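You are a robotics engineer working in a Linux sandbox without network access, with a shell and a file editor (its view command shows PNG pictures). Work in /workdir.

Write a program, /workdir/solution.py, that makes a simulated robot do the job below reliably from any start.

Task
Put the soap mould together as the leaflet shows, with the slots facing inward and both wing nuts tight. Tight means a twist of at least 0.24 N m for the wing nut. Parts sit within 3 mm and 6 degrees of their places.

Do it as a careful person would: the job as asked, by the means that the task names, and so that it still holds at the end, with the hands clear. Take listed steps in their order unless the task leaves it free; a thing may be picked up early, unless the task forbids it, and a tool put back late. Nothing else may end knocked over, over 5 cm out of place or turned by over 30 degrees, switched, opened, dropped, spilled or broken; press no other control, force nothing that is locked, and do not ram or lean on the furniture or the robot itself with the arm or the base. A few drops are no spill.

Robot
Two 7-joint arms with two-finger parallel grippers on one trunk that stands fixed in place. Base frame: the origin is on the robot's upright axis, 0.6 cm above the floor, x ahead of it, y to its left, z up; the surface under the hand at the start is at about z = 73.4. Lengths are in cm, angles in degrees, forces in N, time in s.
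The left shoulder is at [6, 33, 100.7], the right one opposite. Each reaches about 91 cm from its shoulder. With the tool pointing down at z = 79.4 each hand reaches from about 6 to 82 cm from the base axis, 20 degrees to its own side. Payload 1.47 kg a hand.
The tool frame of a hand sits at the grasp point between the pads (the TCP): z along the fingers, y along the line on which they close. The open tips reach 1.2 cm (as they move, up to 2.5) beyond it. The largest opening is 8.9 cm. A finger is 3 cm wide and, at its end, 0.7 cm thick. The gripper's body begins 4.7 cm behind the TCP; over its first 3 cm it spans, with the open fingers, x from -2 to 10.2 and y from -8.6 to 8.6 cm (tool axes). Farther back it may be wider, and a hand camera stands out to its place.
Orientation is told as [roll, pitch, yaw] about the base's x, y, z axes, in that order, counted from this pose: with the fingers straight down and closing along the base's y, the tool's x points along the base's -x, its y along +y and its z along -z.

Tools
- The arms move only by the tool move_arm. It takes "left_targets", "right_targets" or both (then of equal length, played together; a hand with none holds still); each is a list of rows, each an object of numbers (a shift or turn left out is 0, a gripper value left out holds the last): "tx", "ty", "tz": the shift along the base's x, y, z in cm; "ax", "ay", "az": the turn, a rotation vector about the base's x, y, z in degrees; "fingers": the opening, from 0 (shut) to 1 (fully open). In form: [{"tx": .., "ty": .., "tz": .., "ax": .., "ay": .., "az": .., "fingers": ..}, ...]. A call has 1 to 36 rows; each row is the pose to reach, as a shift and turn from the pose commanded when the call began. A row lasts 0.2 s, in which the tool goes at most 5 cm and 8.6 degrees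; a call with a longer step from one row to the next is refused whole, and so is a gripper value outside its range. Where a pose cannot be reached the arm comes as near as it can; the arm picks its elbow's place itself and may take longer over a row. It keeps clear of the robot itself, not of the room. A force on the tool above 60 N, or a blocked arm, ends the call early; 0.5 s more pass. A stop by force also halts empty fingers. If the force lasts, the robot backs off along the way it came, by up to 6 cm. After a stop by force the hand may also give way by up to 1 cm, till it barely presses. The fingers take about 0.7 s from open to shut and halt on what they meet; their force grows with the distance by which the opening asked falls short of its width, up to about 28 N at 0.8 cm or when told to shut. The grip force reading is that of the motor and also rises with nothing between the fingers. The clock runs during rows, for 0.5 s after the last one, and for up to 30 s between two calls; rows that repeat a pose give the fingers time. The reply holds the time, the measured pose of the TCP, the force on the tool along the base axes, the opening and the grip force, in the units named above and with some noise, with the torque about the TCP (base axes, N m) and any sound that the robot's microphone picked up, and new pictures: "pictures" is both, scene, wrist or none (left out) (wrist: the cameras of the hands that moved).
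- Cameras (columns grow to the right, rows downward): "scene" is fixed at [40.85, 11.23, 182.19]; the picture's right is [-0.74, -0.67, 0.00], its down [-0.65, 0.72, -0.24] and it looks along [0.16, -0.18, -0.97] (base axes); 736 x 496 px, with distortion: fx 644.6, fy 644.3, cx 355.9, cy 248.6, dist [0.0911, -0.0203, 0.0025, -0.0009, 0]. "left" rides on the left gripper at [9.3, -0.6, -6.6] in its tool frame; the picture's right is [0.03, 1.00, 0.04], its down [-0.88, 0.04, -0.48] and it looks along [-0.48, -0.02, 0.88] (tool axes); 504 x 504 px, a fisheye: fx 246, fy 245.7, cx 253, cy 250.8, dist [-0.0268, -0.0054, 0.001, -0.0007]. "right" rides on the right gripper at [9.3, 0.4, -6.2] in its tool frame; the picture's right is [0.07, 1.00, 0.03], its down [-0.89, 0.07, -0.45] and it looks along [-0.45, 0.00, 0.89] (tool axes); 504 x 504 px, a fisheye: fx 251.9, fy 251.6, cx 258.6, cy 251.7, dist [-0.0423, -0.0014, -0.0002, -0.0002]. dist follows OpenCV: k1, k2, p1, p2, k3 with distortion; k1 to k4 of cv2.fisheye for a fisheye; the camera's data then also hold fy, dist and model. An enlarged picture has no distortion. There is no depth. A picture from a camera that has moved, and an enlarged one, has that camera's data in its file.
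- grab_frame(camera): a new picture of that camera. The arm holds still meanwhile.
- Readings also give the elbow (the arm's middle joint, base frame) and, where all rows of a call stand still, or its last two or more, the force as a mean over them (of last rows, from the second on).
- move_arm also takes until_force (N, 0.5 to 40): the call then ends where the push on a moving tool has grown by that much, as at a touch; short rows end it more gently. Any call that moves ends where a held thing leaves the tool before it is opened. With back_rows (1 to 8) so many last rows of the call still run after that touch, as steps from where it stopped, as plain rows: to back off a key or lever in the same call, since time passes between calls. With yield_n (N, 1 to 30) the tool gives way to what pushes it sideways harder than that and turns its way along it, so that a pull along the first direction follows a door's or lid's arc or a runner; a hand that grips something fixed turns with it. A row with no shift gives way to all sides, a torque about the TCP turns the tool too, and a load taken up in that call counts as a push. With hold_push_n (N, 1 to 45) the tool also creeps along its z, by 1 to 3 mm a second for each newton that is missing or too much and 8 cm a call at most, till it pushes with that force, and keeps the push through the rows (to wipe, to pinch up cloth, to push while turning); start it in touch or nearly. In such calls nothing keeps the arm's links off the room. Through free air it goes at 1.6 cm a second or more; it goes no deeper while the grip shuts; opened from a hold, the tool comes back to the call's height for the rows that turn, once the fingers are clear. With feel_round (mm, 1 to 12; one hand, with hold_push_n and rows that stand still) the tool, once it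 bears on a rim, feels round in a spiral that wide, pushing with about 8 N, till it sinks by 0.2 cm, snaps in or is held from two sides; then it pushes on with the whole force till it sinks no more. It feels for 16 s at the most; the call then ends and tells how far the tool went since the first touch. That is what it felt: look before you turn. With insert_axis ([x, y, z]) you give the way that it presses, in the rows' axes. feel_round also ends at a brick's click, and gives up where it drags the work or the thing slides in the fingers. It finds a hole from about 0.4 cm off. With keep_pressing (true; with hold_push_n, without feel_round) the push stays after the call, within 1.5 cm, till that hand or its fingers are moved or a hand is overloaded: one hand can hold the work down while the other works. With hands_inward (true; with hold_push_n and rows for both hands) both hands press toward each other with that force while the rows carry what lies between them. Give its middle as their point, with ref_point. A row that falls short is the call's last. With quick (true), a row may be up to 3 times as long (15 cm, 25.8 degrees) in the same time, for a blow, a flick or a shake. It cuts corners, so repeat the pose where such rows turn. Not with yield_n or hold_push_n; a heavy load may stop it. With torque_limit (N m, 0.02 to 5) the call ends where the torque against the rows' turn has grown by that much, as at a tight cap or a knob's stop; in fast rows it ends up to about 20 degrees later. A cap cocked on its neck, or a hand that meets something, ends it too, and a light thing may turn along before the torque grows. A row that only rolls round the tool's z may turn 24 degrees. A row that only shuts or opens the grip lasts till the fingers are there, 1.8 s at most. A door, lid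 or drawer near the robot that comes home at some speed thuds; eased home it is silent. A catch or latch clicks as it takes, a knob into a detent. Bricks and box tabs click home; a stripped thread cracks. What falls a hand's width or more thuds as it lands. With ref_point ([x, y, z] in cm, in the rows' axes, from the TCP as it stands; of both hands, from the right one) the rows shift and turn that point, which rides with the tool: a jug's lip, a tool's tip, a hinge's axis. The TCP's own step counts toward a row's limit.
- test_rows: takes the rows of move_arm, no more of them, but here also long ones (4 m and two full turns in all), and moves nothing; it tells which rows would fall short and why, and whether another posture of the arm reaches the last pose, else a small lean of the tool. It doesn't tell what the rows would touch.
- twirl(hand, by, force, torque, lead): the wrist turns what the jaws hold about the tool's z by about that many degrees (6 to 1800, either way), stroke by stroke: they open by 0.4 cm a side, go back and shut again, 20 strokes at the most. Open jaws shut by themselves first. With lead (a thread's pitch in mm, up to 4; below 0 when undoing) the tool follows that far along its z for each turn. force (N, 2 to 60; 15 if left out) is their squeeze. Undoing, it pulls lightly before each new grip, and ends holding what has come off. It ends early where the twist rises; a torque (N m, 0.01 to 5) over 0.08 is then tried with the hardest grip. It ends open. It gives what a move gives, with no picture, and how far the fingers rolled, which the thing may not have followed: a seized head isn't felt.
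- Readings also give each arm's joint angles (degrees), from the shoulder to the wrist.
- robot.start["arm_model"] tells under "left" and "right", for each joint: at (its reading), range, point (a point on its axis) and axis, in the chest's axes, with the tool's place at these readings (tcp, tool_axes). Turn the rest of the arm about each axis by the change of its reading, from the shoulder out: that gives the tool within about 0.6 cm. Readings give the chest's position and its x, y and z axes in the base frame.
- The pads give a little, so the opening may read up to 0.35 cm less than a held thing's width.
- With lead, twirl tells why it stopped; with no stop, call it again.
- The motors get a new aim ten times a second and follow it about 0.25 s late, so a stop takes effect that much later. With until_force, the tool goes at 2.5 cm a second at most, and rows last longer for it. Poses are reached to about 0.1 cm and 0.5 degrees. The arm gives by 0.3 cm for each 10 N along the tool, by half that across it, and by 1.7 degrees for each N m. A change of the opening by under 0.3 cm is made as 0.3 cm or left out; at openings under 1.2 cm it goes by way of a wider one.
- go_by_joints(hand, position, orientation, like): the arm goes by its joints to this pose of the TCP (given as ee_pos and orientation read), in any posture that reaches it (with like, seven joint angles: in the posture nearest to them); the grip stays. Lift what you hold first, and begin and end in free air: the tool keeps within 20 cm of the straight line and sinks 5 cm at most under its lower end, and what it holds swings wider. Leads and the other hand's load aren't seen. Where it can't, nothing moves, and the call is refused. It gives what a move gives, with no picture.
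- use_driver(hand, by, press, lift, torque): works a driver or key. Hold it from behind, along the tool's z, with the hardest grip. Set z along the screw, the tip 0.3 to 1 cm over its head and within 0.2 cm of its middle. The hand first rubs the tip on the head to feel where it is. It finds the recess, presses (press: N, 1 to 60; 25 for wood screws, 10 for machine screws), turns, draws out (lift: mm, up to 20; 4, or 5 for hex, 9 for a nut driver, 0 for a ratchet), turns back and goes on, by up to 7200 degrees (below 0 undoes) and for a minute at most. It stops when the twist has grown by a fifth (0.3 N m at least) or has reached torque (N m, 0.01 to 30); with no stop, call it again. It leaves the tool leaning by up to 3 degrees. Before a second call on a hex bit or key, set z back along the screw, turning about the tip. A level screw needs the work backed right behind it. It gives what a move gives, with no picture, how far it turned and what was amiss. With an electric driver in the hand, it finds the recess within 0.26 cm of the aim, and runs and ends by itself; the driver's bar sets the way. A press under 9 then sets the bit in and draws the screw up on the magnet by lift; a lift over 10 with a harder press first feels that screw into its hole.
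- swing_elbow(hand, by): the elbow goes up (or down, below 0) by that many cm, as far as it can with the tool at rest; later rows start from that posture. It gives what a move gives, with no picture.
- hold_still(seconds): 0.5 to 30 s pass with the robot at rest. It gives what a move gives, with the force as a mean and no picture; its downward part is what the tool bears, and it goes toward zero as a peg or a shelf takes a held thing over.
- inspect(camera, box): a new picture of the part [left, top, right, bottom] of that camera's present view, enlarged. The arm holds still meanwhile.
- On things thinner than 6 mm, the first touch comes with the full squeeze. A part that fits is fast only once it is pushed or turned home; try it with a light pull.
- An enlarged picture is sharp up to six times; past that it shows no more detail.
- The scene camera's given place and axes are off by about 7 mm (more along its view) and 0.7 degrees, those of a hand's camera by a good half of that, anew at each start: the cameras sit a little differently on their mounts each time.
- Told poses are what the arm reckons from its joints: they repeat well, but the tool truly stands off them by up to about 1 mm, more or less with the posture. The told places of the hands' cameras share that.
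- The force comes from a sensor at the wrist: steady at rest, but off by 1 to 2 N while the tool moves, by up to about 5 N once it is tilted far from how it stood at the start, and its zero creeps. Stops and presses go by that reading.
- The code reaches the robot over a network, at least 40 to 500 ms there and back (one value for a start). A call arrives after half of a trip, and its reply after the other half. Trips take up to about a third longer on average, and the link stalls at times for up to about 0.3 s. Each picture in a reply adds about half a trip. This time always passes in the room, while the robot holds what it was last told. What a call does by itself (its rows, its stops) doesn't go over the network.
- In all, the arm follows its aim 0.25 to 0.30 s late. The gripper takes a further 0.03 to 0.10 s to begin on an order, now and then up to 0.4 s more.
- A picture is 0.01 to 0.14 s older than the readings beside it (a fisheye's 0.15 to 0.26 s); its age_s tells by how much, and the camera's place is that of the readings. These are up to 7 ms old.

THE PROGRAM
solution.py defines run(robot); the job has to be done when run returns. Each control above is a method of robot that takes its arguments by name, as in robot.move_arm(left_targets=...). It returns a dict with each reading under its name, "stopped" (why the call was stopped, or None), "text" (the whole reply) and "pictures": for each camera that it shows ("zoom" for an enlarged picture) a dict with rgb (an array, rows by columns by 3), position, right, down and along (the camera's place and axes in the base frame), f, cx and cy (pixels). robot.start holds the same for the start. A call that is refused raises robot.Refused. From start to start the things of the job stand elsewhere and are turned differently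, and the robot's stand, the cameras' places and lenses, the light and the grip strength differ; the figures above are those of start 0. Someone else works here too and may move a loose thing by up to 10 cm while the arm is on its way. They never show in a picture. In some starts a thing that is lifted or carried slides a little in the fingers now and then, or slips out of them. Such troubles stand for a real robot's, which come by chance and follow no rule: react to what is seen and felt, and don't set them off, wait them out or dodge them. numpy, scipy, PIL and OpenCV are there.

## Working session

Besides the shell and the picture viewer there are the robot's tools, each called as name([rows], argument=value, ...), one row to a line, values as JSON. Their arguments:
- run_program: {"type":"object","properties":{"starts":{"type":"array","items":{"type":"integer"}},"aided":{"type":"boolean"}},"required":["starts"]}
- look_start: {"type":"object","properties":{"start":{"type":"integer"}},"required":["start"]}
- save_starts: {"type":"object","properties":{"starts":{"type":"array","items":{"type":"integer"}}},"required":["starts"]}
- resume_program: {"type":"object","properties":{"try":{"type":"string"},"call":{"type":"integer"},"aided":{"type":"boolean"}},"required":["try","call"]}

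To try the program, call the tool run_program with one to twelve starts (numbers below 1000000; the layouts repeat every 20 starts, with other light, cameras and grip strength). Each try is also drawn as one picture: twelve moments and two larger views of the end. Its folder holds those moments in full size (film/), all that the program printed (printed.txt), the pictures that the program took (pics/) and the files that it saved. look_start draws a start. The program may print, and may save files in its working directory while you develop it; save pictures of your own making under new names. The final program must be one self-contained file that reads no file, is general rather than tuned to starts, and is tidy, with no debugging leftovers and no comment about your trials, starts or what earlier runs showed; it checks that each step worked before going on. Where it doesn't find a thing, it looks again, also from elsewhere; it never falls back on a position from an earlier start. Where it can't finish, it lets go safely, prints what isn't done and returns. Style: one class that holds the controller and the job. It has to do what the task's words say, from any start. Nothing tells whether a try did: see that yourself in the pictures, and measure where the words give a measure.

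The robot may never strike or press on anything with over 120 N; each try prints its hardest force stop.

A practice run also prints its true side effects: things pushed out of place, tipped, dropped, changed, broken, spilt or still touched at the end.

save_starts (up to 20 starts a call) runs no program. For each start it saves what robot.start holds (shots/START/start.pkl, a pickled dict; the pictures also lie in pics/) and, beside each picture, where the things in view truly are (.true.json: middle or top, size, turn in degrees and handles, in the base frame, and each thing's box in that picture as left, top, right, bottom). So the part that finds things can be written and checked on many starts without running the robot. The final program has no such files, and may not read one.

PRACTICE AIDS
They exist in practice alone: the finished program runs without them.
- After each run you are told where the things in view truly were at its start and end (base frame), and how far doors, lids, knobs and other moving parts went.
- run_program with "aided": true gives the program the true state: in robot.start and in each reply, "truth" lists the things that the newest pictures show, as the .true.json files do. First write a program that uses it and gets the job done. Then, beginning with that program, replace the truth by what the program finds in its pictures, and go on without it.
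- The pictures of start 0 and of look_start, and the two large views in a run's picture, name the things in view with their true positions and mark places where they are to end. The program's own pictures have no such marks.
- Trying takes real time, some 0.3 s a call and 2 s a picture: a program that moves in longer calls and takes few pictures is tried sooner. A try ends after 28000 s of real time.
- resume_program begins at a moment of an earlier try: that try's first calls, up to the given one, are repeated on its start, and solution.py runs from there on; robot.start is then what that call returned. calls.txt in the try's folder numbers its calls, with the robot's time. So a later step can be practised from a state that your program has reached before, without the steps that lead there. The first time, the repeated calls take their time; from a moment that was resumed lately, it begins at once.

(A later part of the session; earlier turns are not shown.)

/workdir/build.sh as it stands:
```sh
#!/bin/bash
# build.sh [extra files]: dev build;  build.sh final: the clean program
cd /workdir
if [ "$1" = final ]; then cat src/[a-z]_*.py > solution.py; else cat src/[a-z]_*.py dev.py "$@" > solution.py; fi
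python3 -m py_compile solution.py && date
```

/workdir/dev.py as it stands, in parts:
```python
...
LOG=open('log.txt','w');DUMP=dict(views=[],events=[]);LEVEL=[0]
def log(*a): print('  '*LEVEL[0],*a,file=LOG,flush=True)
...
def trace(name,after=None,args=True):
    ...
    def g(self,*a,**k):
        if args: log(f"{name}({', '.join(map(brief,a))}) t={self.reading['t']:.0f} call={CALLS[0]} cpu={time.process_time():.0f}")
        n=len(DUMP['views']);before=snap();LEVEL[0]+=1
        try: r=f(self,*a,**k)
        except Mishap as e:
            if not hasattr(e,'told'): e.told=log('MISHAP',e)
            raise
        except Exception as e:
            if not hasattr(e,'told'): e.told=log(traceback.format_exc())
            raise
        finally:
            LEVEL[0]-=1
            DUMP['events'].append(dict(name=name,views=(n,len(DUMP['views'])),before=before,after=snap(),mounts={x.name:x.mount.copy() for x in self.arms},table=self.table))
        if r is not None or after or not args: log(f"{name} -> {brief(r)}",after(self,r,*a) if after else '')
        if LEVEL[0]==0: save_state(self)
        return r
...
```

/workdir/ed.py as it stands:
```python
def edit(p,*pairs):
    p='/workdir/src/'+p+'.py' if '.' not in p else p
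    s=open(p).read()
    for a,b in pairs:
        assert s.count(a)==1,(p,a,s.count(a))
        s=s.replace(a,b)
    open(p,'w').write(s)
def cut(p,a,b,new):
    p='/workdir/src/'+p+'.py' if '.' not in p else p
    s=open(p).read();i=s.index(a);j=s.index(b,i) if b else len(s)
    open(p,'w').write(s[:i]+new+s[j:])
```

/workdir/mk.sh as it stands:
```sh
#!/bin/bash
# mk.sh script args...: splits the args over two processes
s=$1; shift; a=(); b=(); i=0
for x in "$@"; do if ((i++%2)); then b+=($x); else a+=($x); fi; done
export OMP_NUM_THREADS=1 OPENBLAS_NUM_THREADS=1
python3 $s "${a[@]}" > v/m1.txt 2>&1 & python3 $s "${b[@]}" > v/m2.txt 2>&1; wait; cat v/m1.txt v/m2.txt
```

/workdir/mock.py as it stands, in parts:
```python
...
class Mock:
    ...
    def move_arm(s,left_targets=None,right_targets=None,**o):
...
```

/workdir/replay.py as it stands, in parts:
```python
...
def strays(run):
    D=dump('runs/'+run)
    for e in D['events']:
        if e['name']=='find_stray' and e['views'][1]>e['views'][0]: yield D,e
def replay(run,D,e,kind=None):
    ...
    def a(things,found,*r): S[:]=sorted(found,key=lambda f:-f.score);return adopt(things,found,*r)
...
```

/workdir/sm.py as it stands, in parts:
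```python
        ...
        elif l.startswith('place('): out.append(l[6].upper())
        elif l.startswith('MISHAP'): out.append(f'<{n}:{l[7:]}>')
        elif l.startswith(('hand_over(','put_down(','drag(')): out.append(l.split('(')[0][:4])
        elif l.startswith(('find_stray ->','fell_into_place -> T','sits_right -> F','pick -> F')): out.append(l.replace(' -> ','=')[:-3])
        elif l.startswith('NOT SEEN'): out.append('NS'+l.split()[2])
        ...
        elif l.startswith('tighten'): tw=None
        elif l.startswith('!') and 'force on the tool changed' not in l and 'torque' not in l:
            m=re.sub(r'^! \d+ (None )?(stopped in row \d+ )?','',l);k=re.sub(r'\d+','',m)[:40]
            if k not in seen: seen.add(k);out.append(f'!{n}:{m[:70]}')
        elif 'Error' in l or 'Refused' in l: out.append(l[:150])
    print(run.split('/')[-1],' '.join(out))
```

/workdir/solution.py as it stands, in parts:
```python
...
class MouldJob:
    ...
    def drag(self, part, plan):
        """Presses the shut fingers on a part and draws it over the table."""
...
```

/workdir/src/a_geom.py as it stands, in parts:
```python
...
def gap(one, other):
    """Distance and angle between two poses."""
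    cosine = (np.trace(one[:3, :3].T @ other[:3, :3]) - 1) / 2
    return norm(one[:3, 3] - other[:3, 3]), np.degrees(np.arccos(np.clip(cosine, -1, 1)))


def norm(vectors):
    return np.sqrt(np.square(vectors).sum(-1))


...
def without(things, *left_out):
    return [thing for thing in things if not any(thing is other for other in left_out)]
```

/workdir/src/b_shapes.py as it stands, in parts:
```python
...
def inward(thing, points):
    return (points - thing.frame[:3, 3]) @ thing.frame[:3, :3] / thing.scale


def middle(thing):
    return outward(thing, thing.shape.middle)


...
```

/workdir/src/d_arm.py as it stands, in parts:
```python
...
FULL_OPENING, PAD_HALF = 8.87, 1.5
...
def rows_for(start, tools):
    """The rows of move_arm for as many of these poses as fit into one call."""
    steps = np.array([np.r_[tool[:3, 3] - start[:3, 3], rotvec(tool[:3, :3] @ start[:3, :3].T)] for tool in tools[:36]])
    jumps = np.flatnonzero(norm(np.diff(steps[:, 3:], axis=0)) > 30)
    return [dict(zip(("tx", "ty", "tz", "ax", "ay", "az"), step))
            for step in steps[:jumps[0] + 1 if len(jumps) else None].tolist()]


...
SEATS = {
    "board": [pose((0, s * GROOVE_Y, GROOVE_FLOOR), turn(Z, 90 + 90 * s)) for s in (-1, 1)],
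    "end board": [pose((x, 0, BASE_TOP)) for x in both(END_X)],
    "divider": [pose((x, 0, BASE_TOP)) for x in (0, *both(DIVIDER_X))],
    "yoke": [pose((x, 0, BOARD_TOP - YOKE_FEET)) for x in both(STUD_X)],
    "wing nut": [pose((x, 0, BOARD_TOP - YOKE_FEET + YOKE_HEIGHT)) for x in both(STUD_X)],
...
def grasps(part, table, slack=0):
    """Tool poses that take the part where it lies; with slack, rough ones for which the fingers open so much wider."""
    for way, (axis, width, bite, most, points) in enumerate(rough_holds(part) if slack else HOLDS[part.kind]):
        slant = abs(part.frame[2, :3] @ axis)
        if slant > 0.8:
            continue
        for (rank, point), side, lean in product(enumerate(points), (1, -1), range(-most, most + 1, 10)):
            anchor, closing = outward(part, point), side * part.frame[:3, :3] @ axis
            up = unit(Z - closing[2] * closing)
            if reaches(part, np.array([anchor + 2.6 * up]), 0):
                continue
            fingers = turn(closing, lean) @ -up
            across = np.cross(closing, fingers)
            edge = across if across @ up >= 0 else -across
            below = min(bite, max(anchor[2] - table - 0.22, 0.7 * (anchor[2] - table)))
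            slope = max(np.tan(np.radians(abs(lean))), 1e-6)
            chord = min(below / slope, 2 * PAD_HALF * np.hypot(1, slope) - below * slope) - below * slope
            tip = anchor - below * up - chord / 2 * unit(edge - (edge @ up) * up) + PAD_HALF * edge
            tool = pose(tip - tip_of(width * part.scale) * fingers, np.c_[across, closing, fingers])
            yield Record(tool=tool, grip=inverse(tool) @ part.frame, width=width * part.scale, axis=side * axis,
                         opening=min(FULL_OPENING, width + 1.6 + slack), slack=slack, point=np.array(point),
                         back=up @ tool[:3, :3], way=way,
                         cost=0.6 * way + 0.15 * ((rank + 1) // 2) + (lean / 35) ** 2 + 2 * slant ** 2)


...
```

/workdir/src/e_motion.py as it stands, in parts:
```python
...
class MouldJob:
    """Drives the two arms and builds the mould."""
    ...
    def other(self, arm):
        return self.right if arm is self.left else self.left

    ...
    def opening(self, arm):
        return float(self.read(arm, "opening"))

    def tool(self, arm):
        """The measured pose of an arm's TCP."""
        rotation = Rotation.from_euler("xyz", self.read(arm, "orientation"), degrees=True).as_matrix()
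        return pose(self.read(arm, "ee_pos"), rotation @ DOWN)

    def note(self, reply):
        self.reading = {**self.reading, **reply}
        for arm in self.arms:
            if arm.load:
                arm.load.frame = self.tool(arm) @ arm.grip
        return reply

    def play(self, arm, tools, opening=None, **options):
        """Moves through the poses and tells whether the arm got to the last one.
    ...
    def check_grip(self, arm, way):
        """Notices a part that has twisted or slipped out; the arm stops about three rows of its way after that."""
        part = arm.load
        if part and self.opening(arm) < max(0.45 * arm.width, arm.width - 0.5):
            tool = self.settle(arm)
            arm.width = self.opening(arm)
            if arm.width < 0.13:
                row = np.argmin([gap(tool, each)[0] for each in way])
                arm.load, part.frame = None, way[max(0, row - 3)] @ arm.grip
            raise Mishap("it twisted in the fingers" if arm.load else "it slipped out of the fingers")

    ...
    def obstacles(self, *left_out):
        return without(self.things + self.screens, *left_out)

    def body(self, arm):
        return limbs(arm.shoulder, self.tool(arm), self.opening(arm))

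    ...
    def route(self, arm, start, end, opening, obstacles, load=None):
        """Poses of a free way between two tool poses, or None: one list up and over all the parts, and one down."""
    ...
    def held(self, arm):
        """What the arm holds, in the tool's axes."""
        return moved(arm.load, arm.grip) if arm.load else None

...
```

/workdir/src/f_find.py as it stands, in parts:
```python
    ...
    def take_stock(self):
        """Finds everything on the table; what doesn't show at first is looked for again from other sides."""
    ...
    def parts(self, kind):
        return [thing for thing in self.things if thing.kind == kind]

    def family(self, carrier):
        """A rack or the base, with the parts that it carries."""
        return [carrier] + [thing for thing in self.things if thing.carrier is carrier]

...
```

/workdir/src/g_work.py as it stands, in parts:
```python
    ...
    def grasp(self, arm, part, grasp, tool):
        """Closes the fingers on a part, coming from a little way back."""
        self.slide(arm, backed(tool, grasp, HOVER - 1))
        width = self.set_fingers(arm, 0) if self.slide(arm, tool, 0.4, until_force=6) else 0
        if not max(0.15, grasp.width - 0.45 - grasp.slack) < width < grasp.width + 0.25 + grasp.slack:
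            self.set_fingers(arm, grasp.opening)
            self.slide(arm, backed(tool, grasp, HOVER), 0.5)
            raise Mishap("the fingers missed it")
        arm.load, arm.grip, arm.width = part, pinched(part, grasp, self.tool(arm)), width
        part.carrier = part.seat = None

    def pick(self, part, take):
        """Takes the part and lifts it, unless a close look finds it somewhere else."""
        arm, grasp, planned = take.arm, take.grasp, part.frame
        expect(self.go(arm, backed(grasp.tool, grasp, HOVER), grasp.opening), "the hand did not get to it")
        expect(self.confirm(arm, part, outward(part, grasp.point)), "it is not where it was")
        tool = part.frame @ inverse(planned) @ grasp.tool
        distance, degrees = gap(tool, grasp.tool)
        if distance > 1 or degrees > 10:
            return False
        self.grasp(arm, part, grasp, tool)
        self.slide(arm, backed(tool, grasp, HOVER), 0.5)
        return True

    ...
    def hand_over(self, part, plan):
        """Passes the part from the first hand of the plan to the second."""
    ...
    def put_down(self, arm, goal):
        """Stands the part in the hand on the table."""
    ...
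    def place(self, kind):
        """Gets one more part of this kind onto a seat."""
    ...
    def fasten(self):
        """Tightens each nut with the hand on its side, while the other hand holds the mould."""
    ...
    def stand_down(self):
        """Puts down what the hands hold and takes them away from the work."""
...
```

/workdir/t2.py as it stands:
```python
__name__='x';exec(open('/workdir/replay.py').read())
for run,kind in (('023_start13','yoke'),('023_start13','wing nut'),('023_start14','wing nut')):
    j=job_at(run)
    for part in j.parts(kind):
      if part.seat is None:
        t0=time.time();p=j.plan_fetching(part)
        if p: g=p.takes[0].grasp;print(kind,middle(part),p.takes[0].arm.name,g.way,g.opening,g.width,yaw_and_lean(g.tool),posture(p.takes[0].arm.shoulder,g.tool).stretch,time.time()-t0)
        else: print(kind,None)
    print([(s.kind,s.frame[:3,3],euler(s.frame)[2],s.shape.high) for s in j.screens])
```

```bash
cd /workdir && python3 - <<'E'
from ed import *
edit('d_arm',('cost=0.6 * way +','cost=(0.2 if slack else 0.6) * way +'))
edit('replay.py',("""        if e['name']=='find_stray' and e['views'][1]>e['views'][0]: yield D,e""","""        if e['name']=='find_stray':
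            if 'arg' not in e: e['views']=(e['views'][0]-6,e['views'][0])
            if e['views'][1]>e['views'][0]: yield D,e"""))
edit('dev.py',("""mounts={x.name:x.mount.copy() for x in self.arms},table=self.table))""","""mounts={x.name:x.mount.copy() for x in self.arms},table=self.table))
            if name=='find_stray': DUMP['events'][-1].update(arg=[t is a[0] for t in self.things].index(True),spot=a[1])"""))
E
N=1 ./mk.sh replay.py 023_start2 023_start5 023_start9 023_start3; ./mk.sh replay.py 023_start8; python3 t2.py | grep -v leaflet; cat t1.py
```

```text
023_start2 (92, 98) divider True [0.7  0.7  0.27 0.23] [63.  41.2 78. ] [ -0.   0. 105.] (array([ 0. , -0.1,  0.1]), 1) 1s
023_start9 (83, 89) divider True [0.69 0.69 0.32 0.32] [56.8 32.4 77.8] [-0. -0. 89.] (array([ 0.,  0., -0.]), 0) 1s
023_start5 (96, 102) divider True [0.59 0.59 0.24 0.17] [50.9 35.4 77.9] [ 0. -1. 90.] (array([ 0. ,  0.1, -0.1]), 1) 1s
023_start3 (134, 140) wing nut True [0.69 0.4  0.24 0.  ] [ 71.1 -18.8  74. ] [  90.    0. -167.] (array([ 0.,  0., -0.]), 90) 1s
023_start8 (56, 62) end board True [0.61 0.22 0.21 0.2 ] [65.9 11.4 76.9] [-0. -0. 92.] None 3s
023_start8 (86, 92) divider True [0.62 0.62 0.62 0.62] [44.2  3.8 80. ] [  0.   3. -74.] (array([-0. , -0.2, -0. ]), 0) 2s
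023_start8 (158, 164) wing nut True [0.71 0.23 0.   0.  ] [ 55.4 -25.8  75.6] [  0.   0. 153.] (array([-0.,  0.,  0.]), 0) 1s
yoke [84.982 -8.566 74.627] right 1 5.8011952277871774 2.1957719108972458 (np.float64(159.73422337650604), array([-13.855, -37.524,   0.   ])) 64.27490546698057 0.21285462379455566
wing nut [ 51.803 -19.791  74.206] right 0 5.760516936209701 2.1551938427179396 (np.float64(118.04660796575973), array([ 0., -0.,  0.])) 40.076681377877264 0.20327520370483398
wing nut [76.867 -4.839 74.205] right 3 5.76030180036219 2.1549792369233116 (np.float64(167.54039792295814), array([ -4.315, -19.529,   0.   ])) 62.17284057980364 0.20505976676940918
wing nut [ 85.241 -23.012  74.559] right 0 5.838708322134597 2.202952804939315 (np.float64(163.35077884129112), array([ -8.595, -28.742,   0.   ])) 62.11171774331917 0.21508550643920898
exec(open('/workdir/lib.py').read())
np.set_printoptions(precision=1)
_fa=MouldJob.find_all;_s=MouldJob.sightings
def sightings(self,*a,**k):
    r=_s(self,*a,**k);ALL.extend(r);return r
MouldJob.sightings=sightings
def find_all(self,ways,count,z):
    ALL.clear();n=len(self.things);t0=time.time();r=_fa(self,ways,count,z)
    got=[e for e in ALL if any(e.things[0] is t for t in self.things)]
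    oth=[e for e in ALL if all(norm(middle(e.things[0])-middle(g.things[0]))>1 for g in got) and self.has_room(e.things)]
    print(ways[0][0][0].kind[:5],' '.join(f"{e.score:.2f}/{min(norm(np.array(t['centre'])[:2]-middle(e.things[0])[:2]) for t in T if 'centre' in t):.1f}/{euler(e.things[0].frame)[0]:.0f}" for e in got),f'x{max([e.score for e in oth]+[0]):.2f} {time.time()-t0:.0f}s',end=' | ')
MouldJob.find_all=find_all
ALL=[]
for run in sys.argv[1:]:
    j,D=survey_job(run);T=truth(int(run.split('start')[1]))
    for n in('unfold','look_over_table','find_base','feel_base','calibrate'): setattr(j,n,lambda *a:None)
    j.arms=[];j.take_stock();print(run)
```

```bash
cd /workdir && ./mk.sh mock2.py divider:1:36 end_board:1:36 yoke:1:18 yoke:2:18 wing_nut:0:18 board:1:18 
```

```text
<sys>:0: UserWarning: Gimbal lock detected. Setting third angle to zero since it is not possible to uniquely determine all angles.
divider:1:36 dL'0~R0 | dL'0~R0 | dL'0~R30 | dR'0~L0 | dL'0~R0 | dR'10! dR'0~L0 | dL'0! dL'0~R0 | dL'0~R0 | dL20! dR'0~L0 | dL'0~R0 |  [10 none [47.  8.] 0 15{fi-base: 15, fi-board: 12, pa-board: 4,  ] | dL'0~R0 | dL'0~R0 | dL'0~R0 | dL'0~R0 | dL'0~R0 | dL'10! dL'0~R0 | dL'10! dR'0~L0 | dL'10! dR'0~L0 | dL'0~R0 | dL'0~R30 | dL'0~R0 | dL'0! dL'0~R0 | dR'0! dR'0~L0 | dL'0~R0 | dL'0~R0 | dL'0~R0 | dL'0~R0 | dR'0~L0 | dL''0! dL'0~R0 | dL'0! dR'0~L0 | dL'10! dL'0~R0 | dL'''0! dL'0~R0 | dL'20! dL'0~R0 | dL'0~R0 | dL'0~R0
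yoke:1:18 yR'10~L10 | yR'10~L10 | yR'10~L10 | yL'10~R10 |  [4 none [54. -5.] 0 68{fi-base: 68, fi-divider: 68, fi-board: 6 ] | yR'10~L10 | yR'10~L10 | yR'10~L10 | yL'10~R10 | yR'20~L10 | yR'10~L10 | yR'10~L10 | yR'10~L10 |  [13 none [66. -9.] 0 44{fi-board rack: 22, fi-board: 44, fi-base ] | yR'10~L10 | yR'10~L10 | yR'10~L10 | yR'10~L10
wing_nut:0:18 wR'''10! wR40>40 wR0 | wL''0>0 wR40>40 wR0 | wR40>40 wL0 | wR40>40 wR0 | wR10>10 wR40>40 wR0 | wR40>40 wR0 | wR50>30 wR0 | wR0>0 wR40>40 wR0 | wL40>40 wR0 | wR40>40 wR0 | wR40>40 wR0 | wL20>20 wR40>40 wR0 | wR10>10 wR40>40 wR0 | wR30>40 wR0 |  [14 none [50. -7.] -154 51{fi-base: 32, fi-board rack: 53, fi-bo ] | wR''10>10 wR40>40 wR0 | wR50>30 wR0 | wR40>40 wR0
end_board:1:36 eL'10~R10 | eL'10~R10 | eL'0~R40 | eL'10~R0 | eR0! eR'30>60 eR0 | eL'10~R0 | eL'0~R10 | eL'50 | eL0! eR'50 | eL'30>60 eL0 | eL'''10! eL'50 13s | eL'10~R10 | eL'0~R10 | eL'0~R10 | eR'''40! eR'50 | eL'50 | eL'10~R10 | eL'10~R0 | eL0! eR'50 | eL'10~R10 | eL'50 | eR'10~L10 | eL0! eL'0~R10 | eL'50 | eL'0~R10 | eL'0~R10 | eL'30~R10 | eR'50>40 eL0 | eL'10~R10 | eL'0~R10 | eL'40>50 eL0 | eR'50 | eL'40>50 eL0 | eL'10~R10 | eL0! eL'50 | eL'10~R10
yoke:2:18 yR0~L10 | yR0~L0 | yR0~L0 | yL0~R0 |  [4 none [54. -5.] 174 220{fi-base: 220, fi-divider: 212, fi-boa ] | yR0~L10 | yR0~L0 | yL0~R0 | yR10~L0 | yR0~L0 | yR0~L0 | yR0~L0 | yR0~L0 |  [13 none [66. -9.] 175 150{fi-base: 118, fi-divider: 94, fi-boar ] | yR10~L0 | yR10~L10 | yR0~L0 | yR0~L10
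board:1:18  [0 none [44. -1.] -106 80{fi-base: 80, fi-board: 80} ] | bL'0~R0 |  [2 none [54. 16.] 87 68{fi-base: 68, fi-board rack: 32, fi-boar ] |  [3 none [34.  3.] -104 72{fi-base: 48, fi-board: 72} ] | bR'0~L0 |  [5 none [ 29. -10.] -93 68{fi-board: 68} ] | bL'0~R0 | bL'0~R0 | bR'0~L0 | bL'0~R0 |  [10 none [26. -6.] 84 60{fi-base: 60} ] |  [11 none [57.  8.] 82 74{fi-base: 74, fi-board rack: 16} ] |  [12 none [81. 17.] 100 0{} ] |  [13 none [84. -2.] -85 0{} ] |  [14 none [30. -5.] -80 70{fi-base: 70, fi-board: 70} ] |  [15 none [39. -0.] -128 55{fi-base: 28, fi-board: 55} ] |  [16 none [57. -4.] -97 78{fi-base: 78, fi-board rack: 32, fi-boa ] |  [17 none [85.  5.] 96 0{} ]
```

```bash
cd /workdir && cat > x2.py <<'E'
# practice only: lets parts fall at random points of their carries
_travel=MouldJob.travel
def travel(self,arm,end,opening=None):
    part=arm.load
    if part and getattr(part,'drops',0)<DROPS.get(part.kind,0) and norm(middle(part)-middle(self.base))>8 and (np.abs(inward(self.base,(end@arm.grip)[:3,3]))[:2]<(16,5)).all() and gap(arm.aim,end)[0]>6:
        way=self.route(arm,arm.aim,end,self.opening(arm),self.obstacles(part)+self.body(self.other(arm)),self.held(arm))
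        if way:
            part.drops=getattr(part,'drops',0)+1
            over=way[0];k=RNG.integers(2,len(over));over=over+over[-1:]*4
            if k>9: self.play(arm,over[:k-8])
            seg=over[k-8 if k>9 else 0:k+4];rows=rows_for(arm.aim,seg);seg=seg[:len(rows)]
            rows[max(0,len(rows)-5)]['fingers']=min(1,(arm.width+.6)/FULL_OPENING)
            self.note(self.robot.move_arm(**{arm.name+'_targets':rows}))
            self.note(self.robot.move_arm(**{arm.name+'_targets':[dict(fingers=0)]}))
            log('DROP',part.kind,k,len(over)-4);arm.aim,arm.trust,arm.parked=self.tool(arm),1,False
            self.check_grip(arm,seg)
    return _travel(self,arm,end,opening)
MouldJob.travel=travel
def print(*a,file=None,flush=False):
    (file or LOG).write(' '.join(map(str,a))+'\n');(file or LOG).flush()
def EXPERIMENT(j):
    global RNG,DROPS
    RNG=np.random.default_rng(int(abs(j.reading['pictures']['left']['position'][0])*1e4)+SALT)
    DROPS={'board':int(RNG.random()<PBOARD),'end board':1,'divider':1,'yoke':1,'wing nut':1}
    j.take_stock()
    for kind in SEATS:
        for _ in SEATS[kind]:
            try: j.place(kind)
            except (RuntimeError,j.robot.Refused) as e:
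                log('GAVE UP',kind,repr(e));j.stand_down();j.note(j.robot.grab_frame(camera='scene'))
                if kind=='board': return
                lost=[p for p in j.parts(kind) if p.seat is None and getattr(p,'drops',0)]
                j.things=without(j.things,*lost)
                if 'in sight' not in str(e): j.screens+=lost
    if len(j.family(j.base))==12: j.fasten()
    j.stand_down()
SALT,PBOARD=0,0.5
E
python3 - <<'E'
from ed import *
edit('sm.py',("elif l.startswith(('hand_over(','put_down(','drag(')):","""elif l.startswith('GAVE UP'): out.append('***'+l[8:])
        elif l.startswith('choose ->') and ' to<' not in l: out.append('fetch')
        elif l.startswith(('hand_over(','put_down(','drag(')):"""),("out.append(f'<{n}:{l[7:]}>')","out.append(f'<{n}>' if 'slipped' in l else f'<{n}:{l[7:]}>')"),("elif 'Error' in l or 'Refused' in l:","elif ('Error' in l or 'Refused' in l) and not l.startswith(('raise','Interr','RuntimeError: no','RuntimeError: a ')):"),("l.replace(' -> ','=')[:-3]","l.replace('find_stray -> ','fs').replace(' -> ','=')[:-3]"),("and 'torque' not in l:","and 'torque' not in l and 'held thing' not in l and 'it sank' not in l:"))
E
./build.sh x2.py
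```

```text
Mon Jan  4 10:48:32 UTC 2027
```

run_program(starts=[0,1,4,7,10,13,14,15,16,19], aided=true)

```text
start 0: the program ran to its end; ended at 2844 s after 1330 calls; force stops 0; side effects: none; picture: runs/024_start0/film.png
truly, at the start (base frame, cm): mould base middle [53.0, -5.7, 78.3], turned -105.0 degrees; slotted board middle [66.4, -1.3, 77.2], turned -102.0 degrees; end board middle [60.7, 32.2, 76.5], turned 88.0 degrees; wooden yoke middle [60.8, -30.0, 74.6], turned 154.0 degrees; slotted board middle [71.9, -2.5, 77.2], turned -102.0 degrees; end board middle [60.0, 16.3, 76.5], turned 88.0 degrees; wooden yoke middle [71.9, -24.3, 74.6], turned -180.0 degrees; white divider middle [60.5, 28.2, 77.4], turned 88.0 degrees; white divider middle [60.3, 24.2, 77.4], turned 88.0 degrees; white divider middle [60.2, 20.3, 77.4], turned 88.0 degrees; wing nut middle [70.5, -41.4, 74.2], turned 58.0 degrees; wing nut middle [55.5, -27.7, 74.2], turned -12.0 degrees; divider rack middle [60.3, 24.2, 74.6], turned -92.0 degrees; board rack middle [69.1, -1.9, 74.6], turned -102.0 degrees
truly, at the end (base frame, cm): mould base middle [52.9, -5.7, 78.3], turned -105.0 degrees; slotted board middle [49.7, -4.8, 77.7], turned -105.0 degrees; end board middle [65.3, 1.7, 73.9], turned -77.0 degrees; wooden yoke middle [56.7, 7.6, 80.6], turned 75.0 degrees; slotted board middle [56.2, -6.6, 77.7], turned 75.0 degrees; end board middle [49.8, -17.1, 78.1], turned 75.0 degrees; wooden yoke middle [49.3, -19.1, 80.6], turned -105.0 degrees; white divider middle [54.4, -1.0, 80.7], turned 69.0 degrees; white divider middle [51.5, -11.2, 79.0], turned -105.0 degrees; white divider middle [53.0, -5.7, 79.0], turned -105.0 degrees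; wing nut middle [55.9, -38.0, 74.5], turned 62.0 degrees; wing nut middle [49.3, -19.1, 83.4], turned 166.0 degrees

start 1: the program ran to its end; ended at 450 s after 171 calls; force stops 0; side effects: none; picture: runs/024_start1/film.png
truly, at the start (base frame, cm): mould base middle [51.7, -4.6, 79.0], turned 103.0 degrees; slotted board middle [64.0, -3.0, 77.8], turned -89.0 degrees; end board middle [64.0, 31.7, 77.2], turned 131.0 degrees; wooden yoke middle [59.0, -37.5, 75.3], turned -25.0 degrees; slotted board middle [69.6, -2.9, 77.8], turned -89.0 degrees; end board middle [74.3, 19.7, 77.2], turned 131.0 degrees; wooden yoke middle [67.5, -46.9, 75.3], turned -77.0 degrees; white divider middle [66.6, 28.7, 78.1], turned 131.0 degrees; white divider middle [69.2, 25.7, 78.1], turned 131.0 degrees; white divider middle [71.7, 22.7, 78.1], turned 131.0 degrees; wing nut middle [39.7, -22.6, 74.9], turned -18.0 degrees; wing nut middle [45.6, -33.2, 74.9], turned -28.0 degrees; board rack middle [66.8, -2.9, 75.3], turned -89.0 degrees; divider rack middle [69.2, 25.7, 75.3], turned -49.0 degrees
truly, at the end (base frame, cm): mould base middle [51.7, -4.6, 79.0], turned 103.0 degrees; slotted board middle [51.9, -2.1, 79.2], turned -77.0 degrees; end board middle [64.0, 31.7, 77.2], turned 131.0 degrees; wooden yoke middle [59.0, -37.5, 75.3], turned -25.0 degrees; slotted board middle [58.8, -4.9, 77.0], turned -85.0 degrees; end board middle [74.3, 19.7, 77.2], turned 131.0 degrees; wooden yoke middle [67.5, -46.9, 75.3], turned -77.0 degrees; white divider middle [66.6, 28.7, 78.1], turned 131.0 degrees; white divider middle [69.2, 25.7, 78.1], turned 131.0 degrees; white divider middle [71.7, 22.7, 78.1], turned 131.0 degrees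; wing nut middle [39.7, -22.6, 74.9], turned -18.0 degrees; wing nut middle [45.6, -33.2, 74.9], turned -28.0 degrees

start 4: the program ran to its end; ended at 3179 s after 1420 calls; force stops 0; side effects: none; picture: runs/024_start4/film.png
truly, at the start (base frame, cm): mould base middle [43.9, -3.3, 79.4], turned -100.0 degrees; slotted board middle [53.9, -4.8, 78.3], turned -95.0 degrees; end board middle [57.1, 35.4, 77.6], turned 75.0 degrees; wooden yoke middle [47.4, -28.7, 75.8], turned 99.0 degrees; slotted board middle [59.4, -5.3, 78.3], turned -95.0 degrees; end board middle [53.0, 20.3, 77.6], turned 75.0 degrees; wooden yoke middle [29.4, -20.2, 75.8], turned 100.0 degrees; white divider middle [56.1, 31.6, 78.5], turned -106.0 degrees; white divider middle [55.0, 27.9, 78.5], turned 75.0 degrees; white divider middle [54.0, 24.1, 78.5], turned 75.0 degrees; wing nut middle [28.1, -34.6, 75.4], turned 70.0 degrees; wing nut middle [61.5, -31.7, 75.4], turned 171.0 degrees; divider rack middle [55.0, 27.9, 75.8], turned -105.0 degrees; board rack middle [56.6, -5.1, 75.8], turned -95.0 degrees
truly, at the end (base frame, cm): mould base middle [43.9, -3.3, 79.4], turned -100.0 degrees; slotted board middle [40.7, -2.7, 78.8], turned -100.0 degrees; end board middle [42.0, -14.9, 79.2], turned -100.0 degrees; wooden yoke middle [41.7, -16.8, 81.7], turned 80.0 degrees; slotted board middle [47.2, -3.8, 78.8], turned 80.0 degrees; end board middle [45.9, 8.4, 79.2], turned -99.0 degrees; wooden yoke middle [46.2, 10.3, 81.7], turned 80.0 degrees; white divider middle [43.0, -8.8, 80.1], turned 81.0 degrees; white divider middle [44.0, -3.2, 80.1], turned -100.0 degrees; white divider middle [44.9, 2.3, 80.1], turned -100.0 degrees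; wing nut middle [57.7, -44.0, 75.7], turned -152.0 degrees; wing nut middle [56.1, -30.2, 75.7], turned -25.0 degrees; divider rack middle [55.0, 27.9, 75.8], turned -105.0 degrees

start 7: the program ran to its end; ended at 2166 s after 973 calls; force stops 0; side effects: none; picture: runs/024_start7/film.png
truly, at the start (base frame, cm): mould base middle [40.7, -9.5, 78.8], turned -92.0 degrees; slotted board middle [55.3, 0.7, 77.7], turned -85.0 degrees; end board middle [43.2, 28.3, 77.0], turned 88.0 degrees; wooden yoke middle [46.3, -53.8, 75.2], turned 77.0 degrees; slotted board middle [60.7, 1.1, 77.7], turned -85.0 degrees; end board middle [42.7, 12.8, 77.0], turned 88.0 degrees; wooden yoke middle [62.1, -33.5, 75.2], turned 6.0 degrees; white divider middle [43.1, 24.4, 77.9], turned 88.0 degrees; white divider middle [42.9, 20.5, 77.9], turned 88.0 degrees; white divider middle [42.8, 16.7, 77.9], turned 88.0 degrees; wing nut middle [29.8, -33.2, 74.8], turned -163.0 degrees; wing nut middle [58.4, -49.2, 74.8], turned -7.0 degrees; divider rack middle [42.9, 20.5, 75.2], turned -92.0 degrees; board rack middle [58.0, 0.9, 75.2], turned -85.0 degrees; leaflet middle [77.1, -5.2, 87.7], turned -86.0 degrees
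truly, at the end (base frame, cm): mould base middle [40.7, -9.6, 78.8], turned -92.0 degrees; slotted board middle [37.5, -9.5, 78.2], turned -92.0 degrees; end board middle [41.2, 1.9, 78.6], turned 87.0 degrees; wooden yoke middle [41.3, 3.9, 81.0], turned -92.0 degrees; slotted board middle [44.0, -9.8, 78.2], turned 88.0 degrees; end board middle [40.4, -21.2, 78.6], turned 88.0 degrees; wooden yoke middle [40.3, -23.2, 81.0], turned 88.0 degrees; white divider middle [41.0, -4.1, 79.5], turned -93.0 degrees; white divider middle [40.6, -15.3, 79.5], turned -92.0 degrees; white divider middle [40.8, -9.7, 79.5], turned -92.0 degrees; wing nut middle [41.2, 3.9, 83.7], turned 88.0 degrees; wing nut middle [41.1, -25.1, 77.2], turned -4.0 degrees; divider rack middle [42.9, 20.5, 75.2], turned -91.0 degrees

start 10: the program ran to its end; ended at 2598 s after 1130 calls; force stops 0; side effects: none; picture: runs/024_start10/film.png
truly, at the start (base frame, cm): mould base middle [50.9, 14.9, 79.1], turned -68.0 degrees; slotted board middle [65.0, 18.5, 77.9], turned -75.0 degrees; end board middle [51.8, 54.7, 77.3], turned 102.0 degrees; wooden yoke middle [74.6, -3.7, 75.4], turned 69.0 degrees; slotted board middle [70.2, 20.7, 77.9], turned -74.0 degrees; end board middle [55.0, 39.2, 77.3], turned 102.0 degrees; wooden yoke middle [69.7, -11.4, 75.4], turned -119.0 degrees; white divider middle [52.6, 50.9, 78.2], turned 101.0 degrees; white divider middle [53.4, 47.0, 78.2], turned 102.0 degrees; white divider middle [54.2, 43.1, 78.2], turned 102.0 degrees; wing nut middle [58.2, -5.0, 75.0], turned 177.0 degrees; wing nut middle [53.4, -23.6, 75.0], turned -38.0 degrees; divider rack middle [53.4, 47.0, 75.4], turned -78.0 degrees; board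 rack middle [67.5, 20.0, 75.4], turned -74.0 degrees
truly, at the end (base frame, cm): mould base middle [51.0, 14.8, 79.1], turned -68.0 degrees; slotted board middle [48.0, 13.5, 78.4], turned -68.0 degrees; end board middle [55.5, 3.7, 78.9], turned 112.0 degrees; wooden yoke middle [45.9, 27.6, 81.3], turned -68.0 degrees; slotted board middle [54.2, 16.0, 78.4], turned 112.0 degrees; end board middle [46.7, 25.7, 78.9], turned 112.0 degrees; wooden yoke middle [56.2, 1.9, 81.3], turned -69.0 degrees; white divider middle [53.2, 9.4, 79.8], turned -68.0 degrees; white divider middle [51.1, 14.8, 79.8], turned -68.0 degrees; white divider middle [49.0, 20.1, 79.8], turned 112.0 degrees; wing nut middle [56.2, 1.9, 84.1], turned 23.0 degrees; wing nut middle [56.4, -0.1, 77.5], turned 172.0 degrees; divider rack middle [53.3, 47.2, 75.4], turned -78.0 degrees

start 13: the program ran to its end; ended at 1253 s after 446 calls; force stops 0; side effects: none; picture: runs/024_start13/film.png
truly, at the start (base frame, cm): mould base middle [46.6, 9.0, 78.3], turned -100.0 degrees; slotted board middle [63.9, 10.4, 77.2], turned -92.0 degrees; end board middle [67.8, 46.8, 76.5], turned 73.0 degrees; wooden yoke middle [85.0, -8.6, 74.6], turned 55.0 degrees; slotted board middle [69.4, 10.2, 77.2], turned -92.0 degrees; end board middle [63.1, 31.5, 76.5], turned 73.0 degrees; wooden yoke middle [54.6, -31.0, 74.6], turned -76.0 degrees; white divider middle [66.6, 42.9, 77.4], turned 73.0 degrees; white divider middle [65.5, 39.1, 77.4], turned 73.0 degrees; white divider middle [64.3, 35.3, 77.4], turned 73.0 degrees; wing nut middle [51.8, -19.8, 74.2], turned 116.0 degrees; wing nut middle [76.9, -4.9, 74.2], turned -43.0 degrees; board rack middle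 [66.7, 10.3, 74.6], turned -92.0 degrees; divider rack middle [65.5, 39.1, 74.6], turned -107.0 degrees
truly, at the end (base frame, cm): mould base middle [46.6, 9.0, 78.3], turned -100.0 degrees; slotted board middle [43.3, 9.6, 77.7], turned -100.0 degrees; end board middle [67.8, 46.8, 76.5], turned 73.0 degrees; wooden yoke middle [85.0, -8.6, 74.6], turned 55.0 degrees; slotted board middle [65.2, 6.8, 76.4], turned -94.0 degrees; end board middle [63.1, 31.5, 76.5], turned 73.0 degrees; wooden yoke middle [54.6, -31.0, 74.6], turned -76.0 degrees; white divider middle [66.6, 42.9, 77.4], turned 73.0 degrees; white divider middle [65.5, 39.1, 77.4], turned 73.0 degrees; white divider middle [64.3, 35.3, 77.4], turned 73.0 degrees; wing nut middle [51.8, -19.8, 74.2], turned 116.0 degrees; wing nut middle [76.9, -4.9, 74.2], turned -43.0 degrees; divider rack middle [65.5, 39.1, 74.6], turned -107.0 degrees

start 14: the program ran to its end; ended at 4096 s after 1817 calls; force stops 0; side effects: none; picture: runs/024_start14/film.png
truly, at the start (base frame, cm): mould base middle [56.4, 3.1, 78.6], turned -111.0 degrees; slotted board middle [71.3, 5.5, 77.4], turned -83.0 degrees; end board middle [66.2, 42.6, 76.8], turned 64.0 degrees; wooden yoke middle [73.8, -40.7, 74.9], turned -139.0 degrees; slotted board middle [76.8, 6.2, 77.4], turned -83.0 degrees; end board middle [59.3, 28.4, 76.8], turned 64.0 degrees; wooden yoke middle [51.9, -30.4, 74.9], turned 59.0 degrees; white divider middle [64.5, 39.0, 77.7], turned 64.0 degrees; white divider middle [62.8, 35.5, 77.7], turned 64.0 degrees; white divider middle [61.1, 32.0, 77.7], turned 64.0 degrees; wing nut middle [85.6, -23.2, 74.5], turned -15.0 degrees; wing nut middle [73.8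, -21.3, 74.5], turned 178.0 degrees
truly, at the end (base frame, cm): mould base middle [56.3, 2.6, 78.6], turned -111.0 degrees; slotted board middle [52.8, 4.0, 78.0], turned -111.0 degrees; end board middle [58.6, -47.5, 74.2], turned -21.0 degrees; wooden yoke middle [85.0, -29.7, 74.9], turned -1.0 degrees; slotted board middle [59.8, 1.4, 78.0], turned 69.0 degrees; end board middle [52.4, -8.3, 78.7], turned 68.0 degrees; wooden yoke middle [50.2, -23.2, 74.9], turned 166.0 degrees; white divider middle [63.4, 37.2, 76.3], turned 177.0 degrees; white divider middle [52.2, -48.0, 73.9], turned -153.0 degrees; white divider middle [56.2, -45.3, 74.9], turned 165.0 degrees; wing nut middle [53.8, -27.8, 74.5], turned 120.0 degrees; wing nut middle [56.5, -36.4, 74.8], turned -151.0 degrees; divider rack middle [62.8, 35.5, 74.9], turned -115.0 degrees

start 15: the program ran to its end; ended at 2350 s after 1125 calls; force stops 0; side effects: none; picture: runs/024_start15/film.png
truly, at the start (base frame, cm): mould base middle [57.6, -7.6, 78.3], turned -103.0 degrees; slotted board middle [70.8, -6.5, 77.1], turned -92.0 degrees; end board middle [53.3, 33.0, 76.5], turned 87.0 degrees; wooden yoke middle [69.4, -28.6, 74.6], turned -166.0 degrees; slotted board middle [76.3, -6.7, 77.1], turned -92.0 degrees; end board middle [52.3, 17.3, 76.5], turned 87.0 degrees; wooden yoke middle [85.2, -31.3, 74.6], turned -31.0 degrees; white divider middle [53.0, 29.1, 77.4], turned 87.0 degrees; white divider middle [52.8, 25.2, 77.4], turned 87.0 degrees; white divider middle [52.6, 21.2, 77.4], turned 87.0 degrees; wing nut middle [59.0, -29.4, 74.2], turned 65.0 degrees; wing nut middle [39.7, -34.2, 74.2], turned -167.0 degrees; divider rack middle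 [52.8, 25.2, 74.6], turned -93.0 degrees
truly, at the end (base frame, cm):

start 16: the program ran to its end; ended at 1963 s after 1007 calls; force stops 0; side effects: none; picture: runs/024_start16/film.png
truly, at the start (base frame, cm): mould base middle [40.2, -5.5, 79.2], turned -84.0 degrees; slotted board middle [51.6, -3.4, 78.1], turned -93.0 degrees; end board middle [60.0, 34.9, 77.4], turned 102.0 degrees; wooden yoke middle [55.9, -23.9, 75.6], turned -115.0 degrees; slotted board middle [57.0, -4.2, 78.1], turned -92.0 degrees; end board middle [63.1, 19.6, 77.4], turned 102.0 degrees; wooden yoke middle [42.6, -34.4, 75.6], turned 126.0 degrees; white divider middle [60.8, 31.1, 78.3], turned 102.0 degrees; white divider middle [61.6, 27.3, 78.3], turned 102.0 degrees; white divider middle [62.4, 23.4, 78.3], turned 102.0 degrees; wing nut middle [46.2, -25.4, 75.2], turned -171.0 degrees; wing nut middle [62.3, -14.0, 75.2], turned 55.0 degrees; board rack middle [54.3, -4.1, 75.6], turned -92.0 degrees; divider rack middle [61.6, 27.3, 75.6], turned -78.0 degrees; leaflet middle [81.1, -3.6, 88.7], turned -89.0 degrees
truly, at the end (base frame, cm): mould base middle [40.2, -5.5, 79.2], turned -83.0 degrees; slotted board middle [37.0, -5.8, 78.5], turned -83.0 degrees; end board middle [38.8, 6.2, 79.0], turned 96.0 degrees; wooden yoke middle [38.7, 8.1, 81.4], turned -83.0 degrees; slotted board middle [43.5, -5.1, 78.5], turned 97.0 degrees; end board middle [49.1, -7.0, 76.0], turned 7.0 degrees; wooden yoke middle [41.8, -19.0, 81.4], turned 96.0 degrees; white divider middle [40.2, -5.4, 79.9], turned -84.0 degrees; white divider middle [40.8, -11.0, 79.9], turned -83.0 degrees; white divider middle [39.6, 0.1, 79.9], turned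 -84.0 degrees; wing nut middle [38.7, 8.1, 84.2], turned 7.0 degrees; wing nut middle [41.8, -19.1, 84.2], turned 158.0 degrees; divider rack middle [61.6, 27.3, 75.6], turned -78.0 degrees

start 19: the program ran to its end; ended at 3395 s after 1469 calls; force stops 0; side effects: none; picture: runs/024_start19/film.png
truly, at the start (base frame, cm): mould base middle [58.4, 6.4, 79.1], turned -86.0 degrees; slotted board middle [70.8, 10.8, 77.9], turned -93.0 degrees; end board middle [68.0, 46.5, 77.3], turned 56.0 degrees; wooden yoke middle [61.8, -18.3, 75.4], turned 86.0 degrees; slotted board middle [76.2, 10.5, 77.9], turned -93.0 degrees; end board middle [59.3, 33.6, 77.3], turned 56.0 degrees; wooden yoke middle [69.4, -25.3, 75.4], turned 58.0 degrees; white divider middle [65.9, 43.3, 78.2], turned 56.0 degrees; white divider middle [63.7, 40.0, 78.2], turned 56.0 degrees; white divider middle [61.5, 36.8, 78.2], turned 56.0 degrees; wing nut middle [78.0, -11.9, 75.0], turned -25.0 degrees; wing nut middle [41.6, -30.4, 75.0], turned 27.0 degrees; divider rack middle [63.7, 40.0, 75.4], turned -124.0 degrees
truly, at the end (base frame, cm): mould base middle [58.4, 6.5, 79.1], turned -86.0 degrees; slotted board middle [55.1, 6.3, 78.4], turned -86.0 degrees; end board middle [59.2, -5.1, 78.9], turned 93.0 degrees; wooden yoke middle [60.1, -30.3, 75.3], turned 37.0 degrees; slotted board middle [61.7, 6.7, 78.4], turned 94.0 degrees; end board middle [57.6, 18.2, 78.9], turned 94.0 degrees; wooden yoke middle [62.4, -30.6, 75.3], turned 28.0 degrees; white divider middle [58.0, 12.2, 79.7], turned -86.0 degrees; white divider middle [58.4, 6.5, 79.7], turned -86.0 degrees; white divider middle [58.8, 0.8, 79.7], turned -86.0 degrees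; wing nut middle [52.2, 56.0, 75.3], turned 179.0 degrees; wing nut middle [59.3, -7.2, 84.0], turned -145.0 degrees; divider rack middle [63.7, 40.0, 75.4], turned -124.0 degrees
```

```bash
cd /workdir; mkdir -p old/src_024 && cp src/* old/src_024; python3 sm.py 024 | sed "s/RuntimeError//g; s/ in the fingers//g; s/it is not where it was/gone/g; s/the fingers missed it/missed/g; s/(\(left\|right\) hand)//g" | cut -c1-1300
```

```text
024_start0 cal.75 B B E <90> fsT hand E <133> fsT ***end board ('no end board can be taken') D <165> fsT fetch <184:missed> fsT fetch <201:missed> fsT fetch <218:missed> fsT fetch fsT <250:missed> fsT hand D !291:heard: thud <293> fsT fetch fsT hand D <354> fsT ***divider ('no divider can be taken') Y <387> fsT <406> fsT Y v217yo.43 hand v219yo.38 v223yo.41 W put_ <475:it twisted> fsT <496> fsT W put_ <554> fsT fetch fsT fetch fsT fetch fsT fetch fsT fetch fsT fetch fsT fetch fsT fetch fsT fetch fsT fetch fsT fetch fsT fetch fsT ***wing nut ('a wing nut could not be fitted')
024_start1 cal.74 B !50:heard: thud <52> fsT <73> fsT ***board ('no board can be taken')
024_start10 cal.70 B B E <88> fsT v67en.43 E !124:heard: thud <126> fsT put_ D <175> fsT fetch <192:missed> fsT fetch <209:missed> fsT fetch <228:missed> fsT fetch <245:missed> fsT fetch fsT hand D <306> fsT hand D <350> fsT fetch fsT fetch <382:missed> fsT fetch <399:missed> fsT <418:missed> fsT <435:missed> fsT hand Y <479> fsT Y <516> fsT hand v271yo.44 W put_ <572> fsT NSv290 <585:gone> fsT put_ <614> fsT put_ put_ W ***wing nut ('no wing nut can be taken')
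024_start13 cal.77 B B <70> NSv52 v52bo.74f.73 fsT NSv54 <84:gone> NSv60 fsT NSv62 <98:gone> NSv68 v68bo.76f.75 fsT NSv70 <112:gone> NSv76 v76bo.75f.75 fsT NSv78 <126:gone> NSv84 fsT NSv86 <140:gone> NSv92 fsT NSv94 <154:gone> NSv100 fsT NSv102 <168:gone> NSv108 v108bo.76f.75 fsT NSv110 <182:gone> NSv116 fsT NSv118 <196:gone> NSv124 v124bo.76f.75 fsT NSv126 <210:gone> NSv132 fsT NSv134 <224:gone> NSv140 v140bo.76f.76 fsT NSv142 <238:gone> NSv148 fsT NSv150 <252:gone> NSv156 fsT ***board ('a board could not be fitted')
024_start14 cal.72 B !50:heard: thud <52> fsT B <100> fsT E <147> fsT hand NSv103 sits_right=Fa NSv105 sits_right=Fa v111ba.39 fsT <211> fsT hand NSv130 fsFa NSv132 NSv134 NSv136 NSv138 NSv140 NSv142 NSv144 NSv146 NSv148 fsFa fsFa fsFa fsFa fsFa fsFa ***end board ('a base is not in sight') E ***end board ('no end board can be taken') D <294> v156ba.38 fsT hand <317:missed> fsT <337:missed> fsT <351:missed> fsT <365:missed> fsT hand NSv205 fsFa NSv207 NSv209 NSv211 NSv213 NSv215 NSv217 NSv219 NSv221 NSv223 fsFa fsFa fsFa fsFa fsFa fsFa ***divider ('a base is not in sight') D <436> v231ba.38 fsT hand <454> v239ba.37 fsT hand <472> v247ba.36 fsT hand NSv258 fsFa NSv260 NSv262 NSv264 NSv266 NSv268 NSv270 NSv272 NSv274 NSv276 fsFa fsFa fsFa fsFa fsFa fsFa ***divider ('a base is not in sight') D <544> fsT hand NSv295 fsFa NSv297 NSv299 NSv301 NSv303 NSv305 NSv307 NSv309 NSv311 NSv313 fsFa fsFa fsFa fsFa fsFa fsFa ***divider ('a base is not in sight') Y <616> NSv321 fsFa NSv323 NSv325 <637> fsT hand v343yo.44 NSv346 fsFa NSv348 NSv350 NSv352 NSv354 NSv356 NSv358 NSv360 NSv362 NSv364 fsFa fsFa fsFa fsFa fsFa fsFa ***yoke ('a base is not in sight') Y ***yoke ('no yoke can be taken') W put_ <731> NSv374 fsT fetch fsT fetch fsT fetch pick=Fa NSv397 fsFa NSv399 NSv401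 NSv403 NSv405 NSv407 <7
024_start15 cal.74 B B !82:the right tool went since the first touch: [-.22, -1.07, -.05] E <100> fsT hand E <143> fsT fetch fsT put_ D !202:heard: thud <204> fsT hand D <248> fsT hand D <294> fsT hand Y <337> fsT <357> fsT Y hand W put_ <428> fsT put_ put_ <471> fsT fetch fsT fetch fsT fetch fsT fetch fsT fetch fsT fetch NSv284 <558:gone> fsT fetch fsT fetch fsT fetch fsT ***wing nut ('a wing nut could not be fitted') W ***wing nut ('no wing nut can be taken')
024_start16 cal.78 B B <67> fsT E <105> fsT E <141> fsT ***end board ('no end board can be taken') D !171:heard: thud <173> fsT <190> fsT hand <209> fsT hand D <256> fsT hand v141di.69e0.4 v145di.48e1.3 D <300> fsT fetch fsT hand Y <361> fsT Y <402> fsT W put_ <454> fsT put_ W put_ <510> fsT put_ <526> fsT put_ <556> fsT
024_start19 cal.78 B B E <88> fsT E !123:heard: thud <125> fsT hand D <168> fsT fetch fsT hand D <230> fsT hand v140di.42 D <273> fsT fetch fsT hand v171di.44e0.4 Y <333> fsT <352> NSv194 fsFa NSv196 NSv198 NSv200 NSv202 NSv204 NSv206 NSv208 NSv210 NSv212 NSv218 fsFa NSv224 fsFa NSv230 fsFa NSv236 fsFa NSv242 fsFa NSv248 fsFa ***yoke ('a yoke is not in sight') Y ***yoke ('no yoke can be taken') W put_ <475:missed> fsT <490:missed> fsT <505:missed> fsT <520:missed> fsT <537> fsT W put_ <587> fsT fetch fsT fetch fsT fetch fsT fetch fsT fetch fsT fetch fsT fetch fsT fetch fsT fetch fsT fetch fsT fetch fsT fetch fsT ***wing nut ('a wing nut could not be fitted')
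024_start4 cal.72 B B E <88> fsT hand E <132> fsT fetch <149:missed> fsT fetch fsT hand D <207> fsT <223> fsT fetch <240:missed> fsT fetch fsT hand D !297:heard: thud <299> fsT hand D <343> fsT <359:missed> fsT <374:missed> fsT <390:missed> fsT <405:missed> fsT hand Y <448> fsT <468> fsT Y hand W put_ <542> fsT pick=Fa put_ <580> fsT fetch fsT fetch fsT fetch fsT fetch fsT fetch fsT fetch fsT fetch fsT fetch fsT fetch fsT ***wing nut ('a wing nut could not be fitted') W ***wing nut ('no wing nut can be taken')
024_start7 cal.71 B <51> fsT B !92:heard: thud <94> fsT E <135> fsT E <175> NSv94 fsFa NSv96 NSv98 NSv100 hand D <222> fsT hand D <266> fsT hand <283> fsT hand v160di.39 v164di.43 D <325> fsT hand Y <367> fsT <385> fsT Y hand W put_ <459> v244wi.57e1.2 fsT put_ <476> fsT put_ put_ <518> fsT W ***wing nut ('no wing nut can be taken')
```

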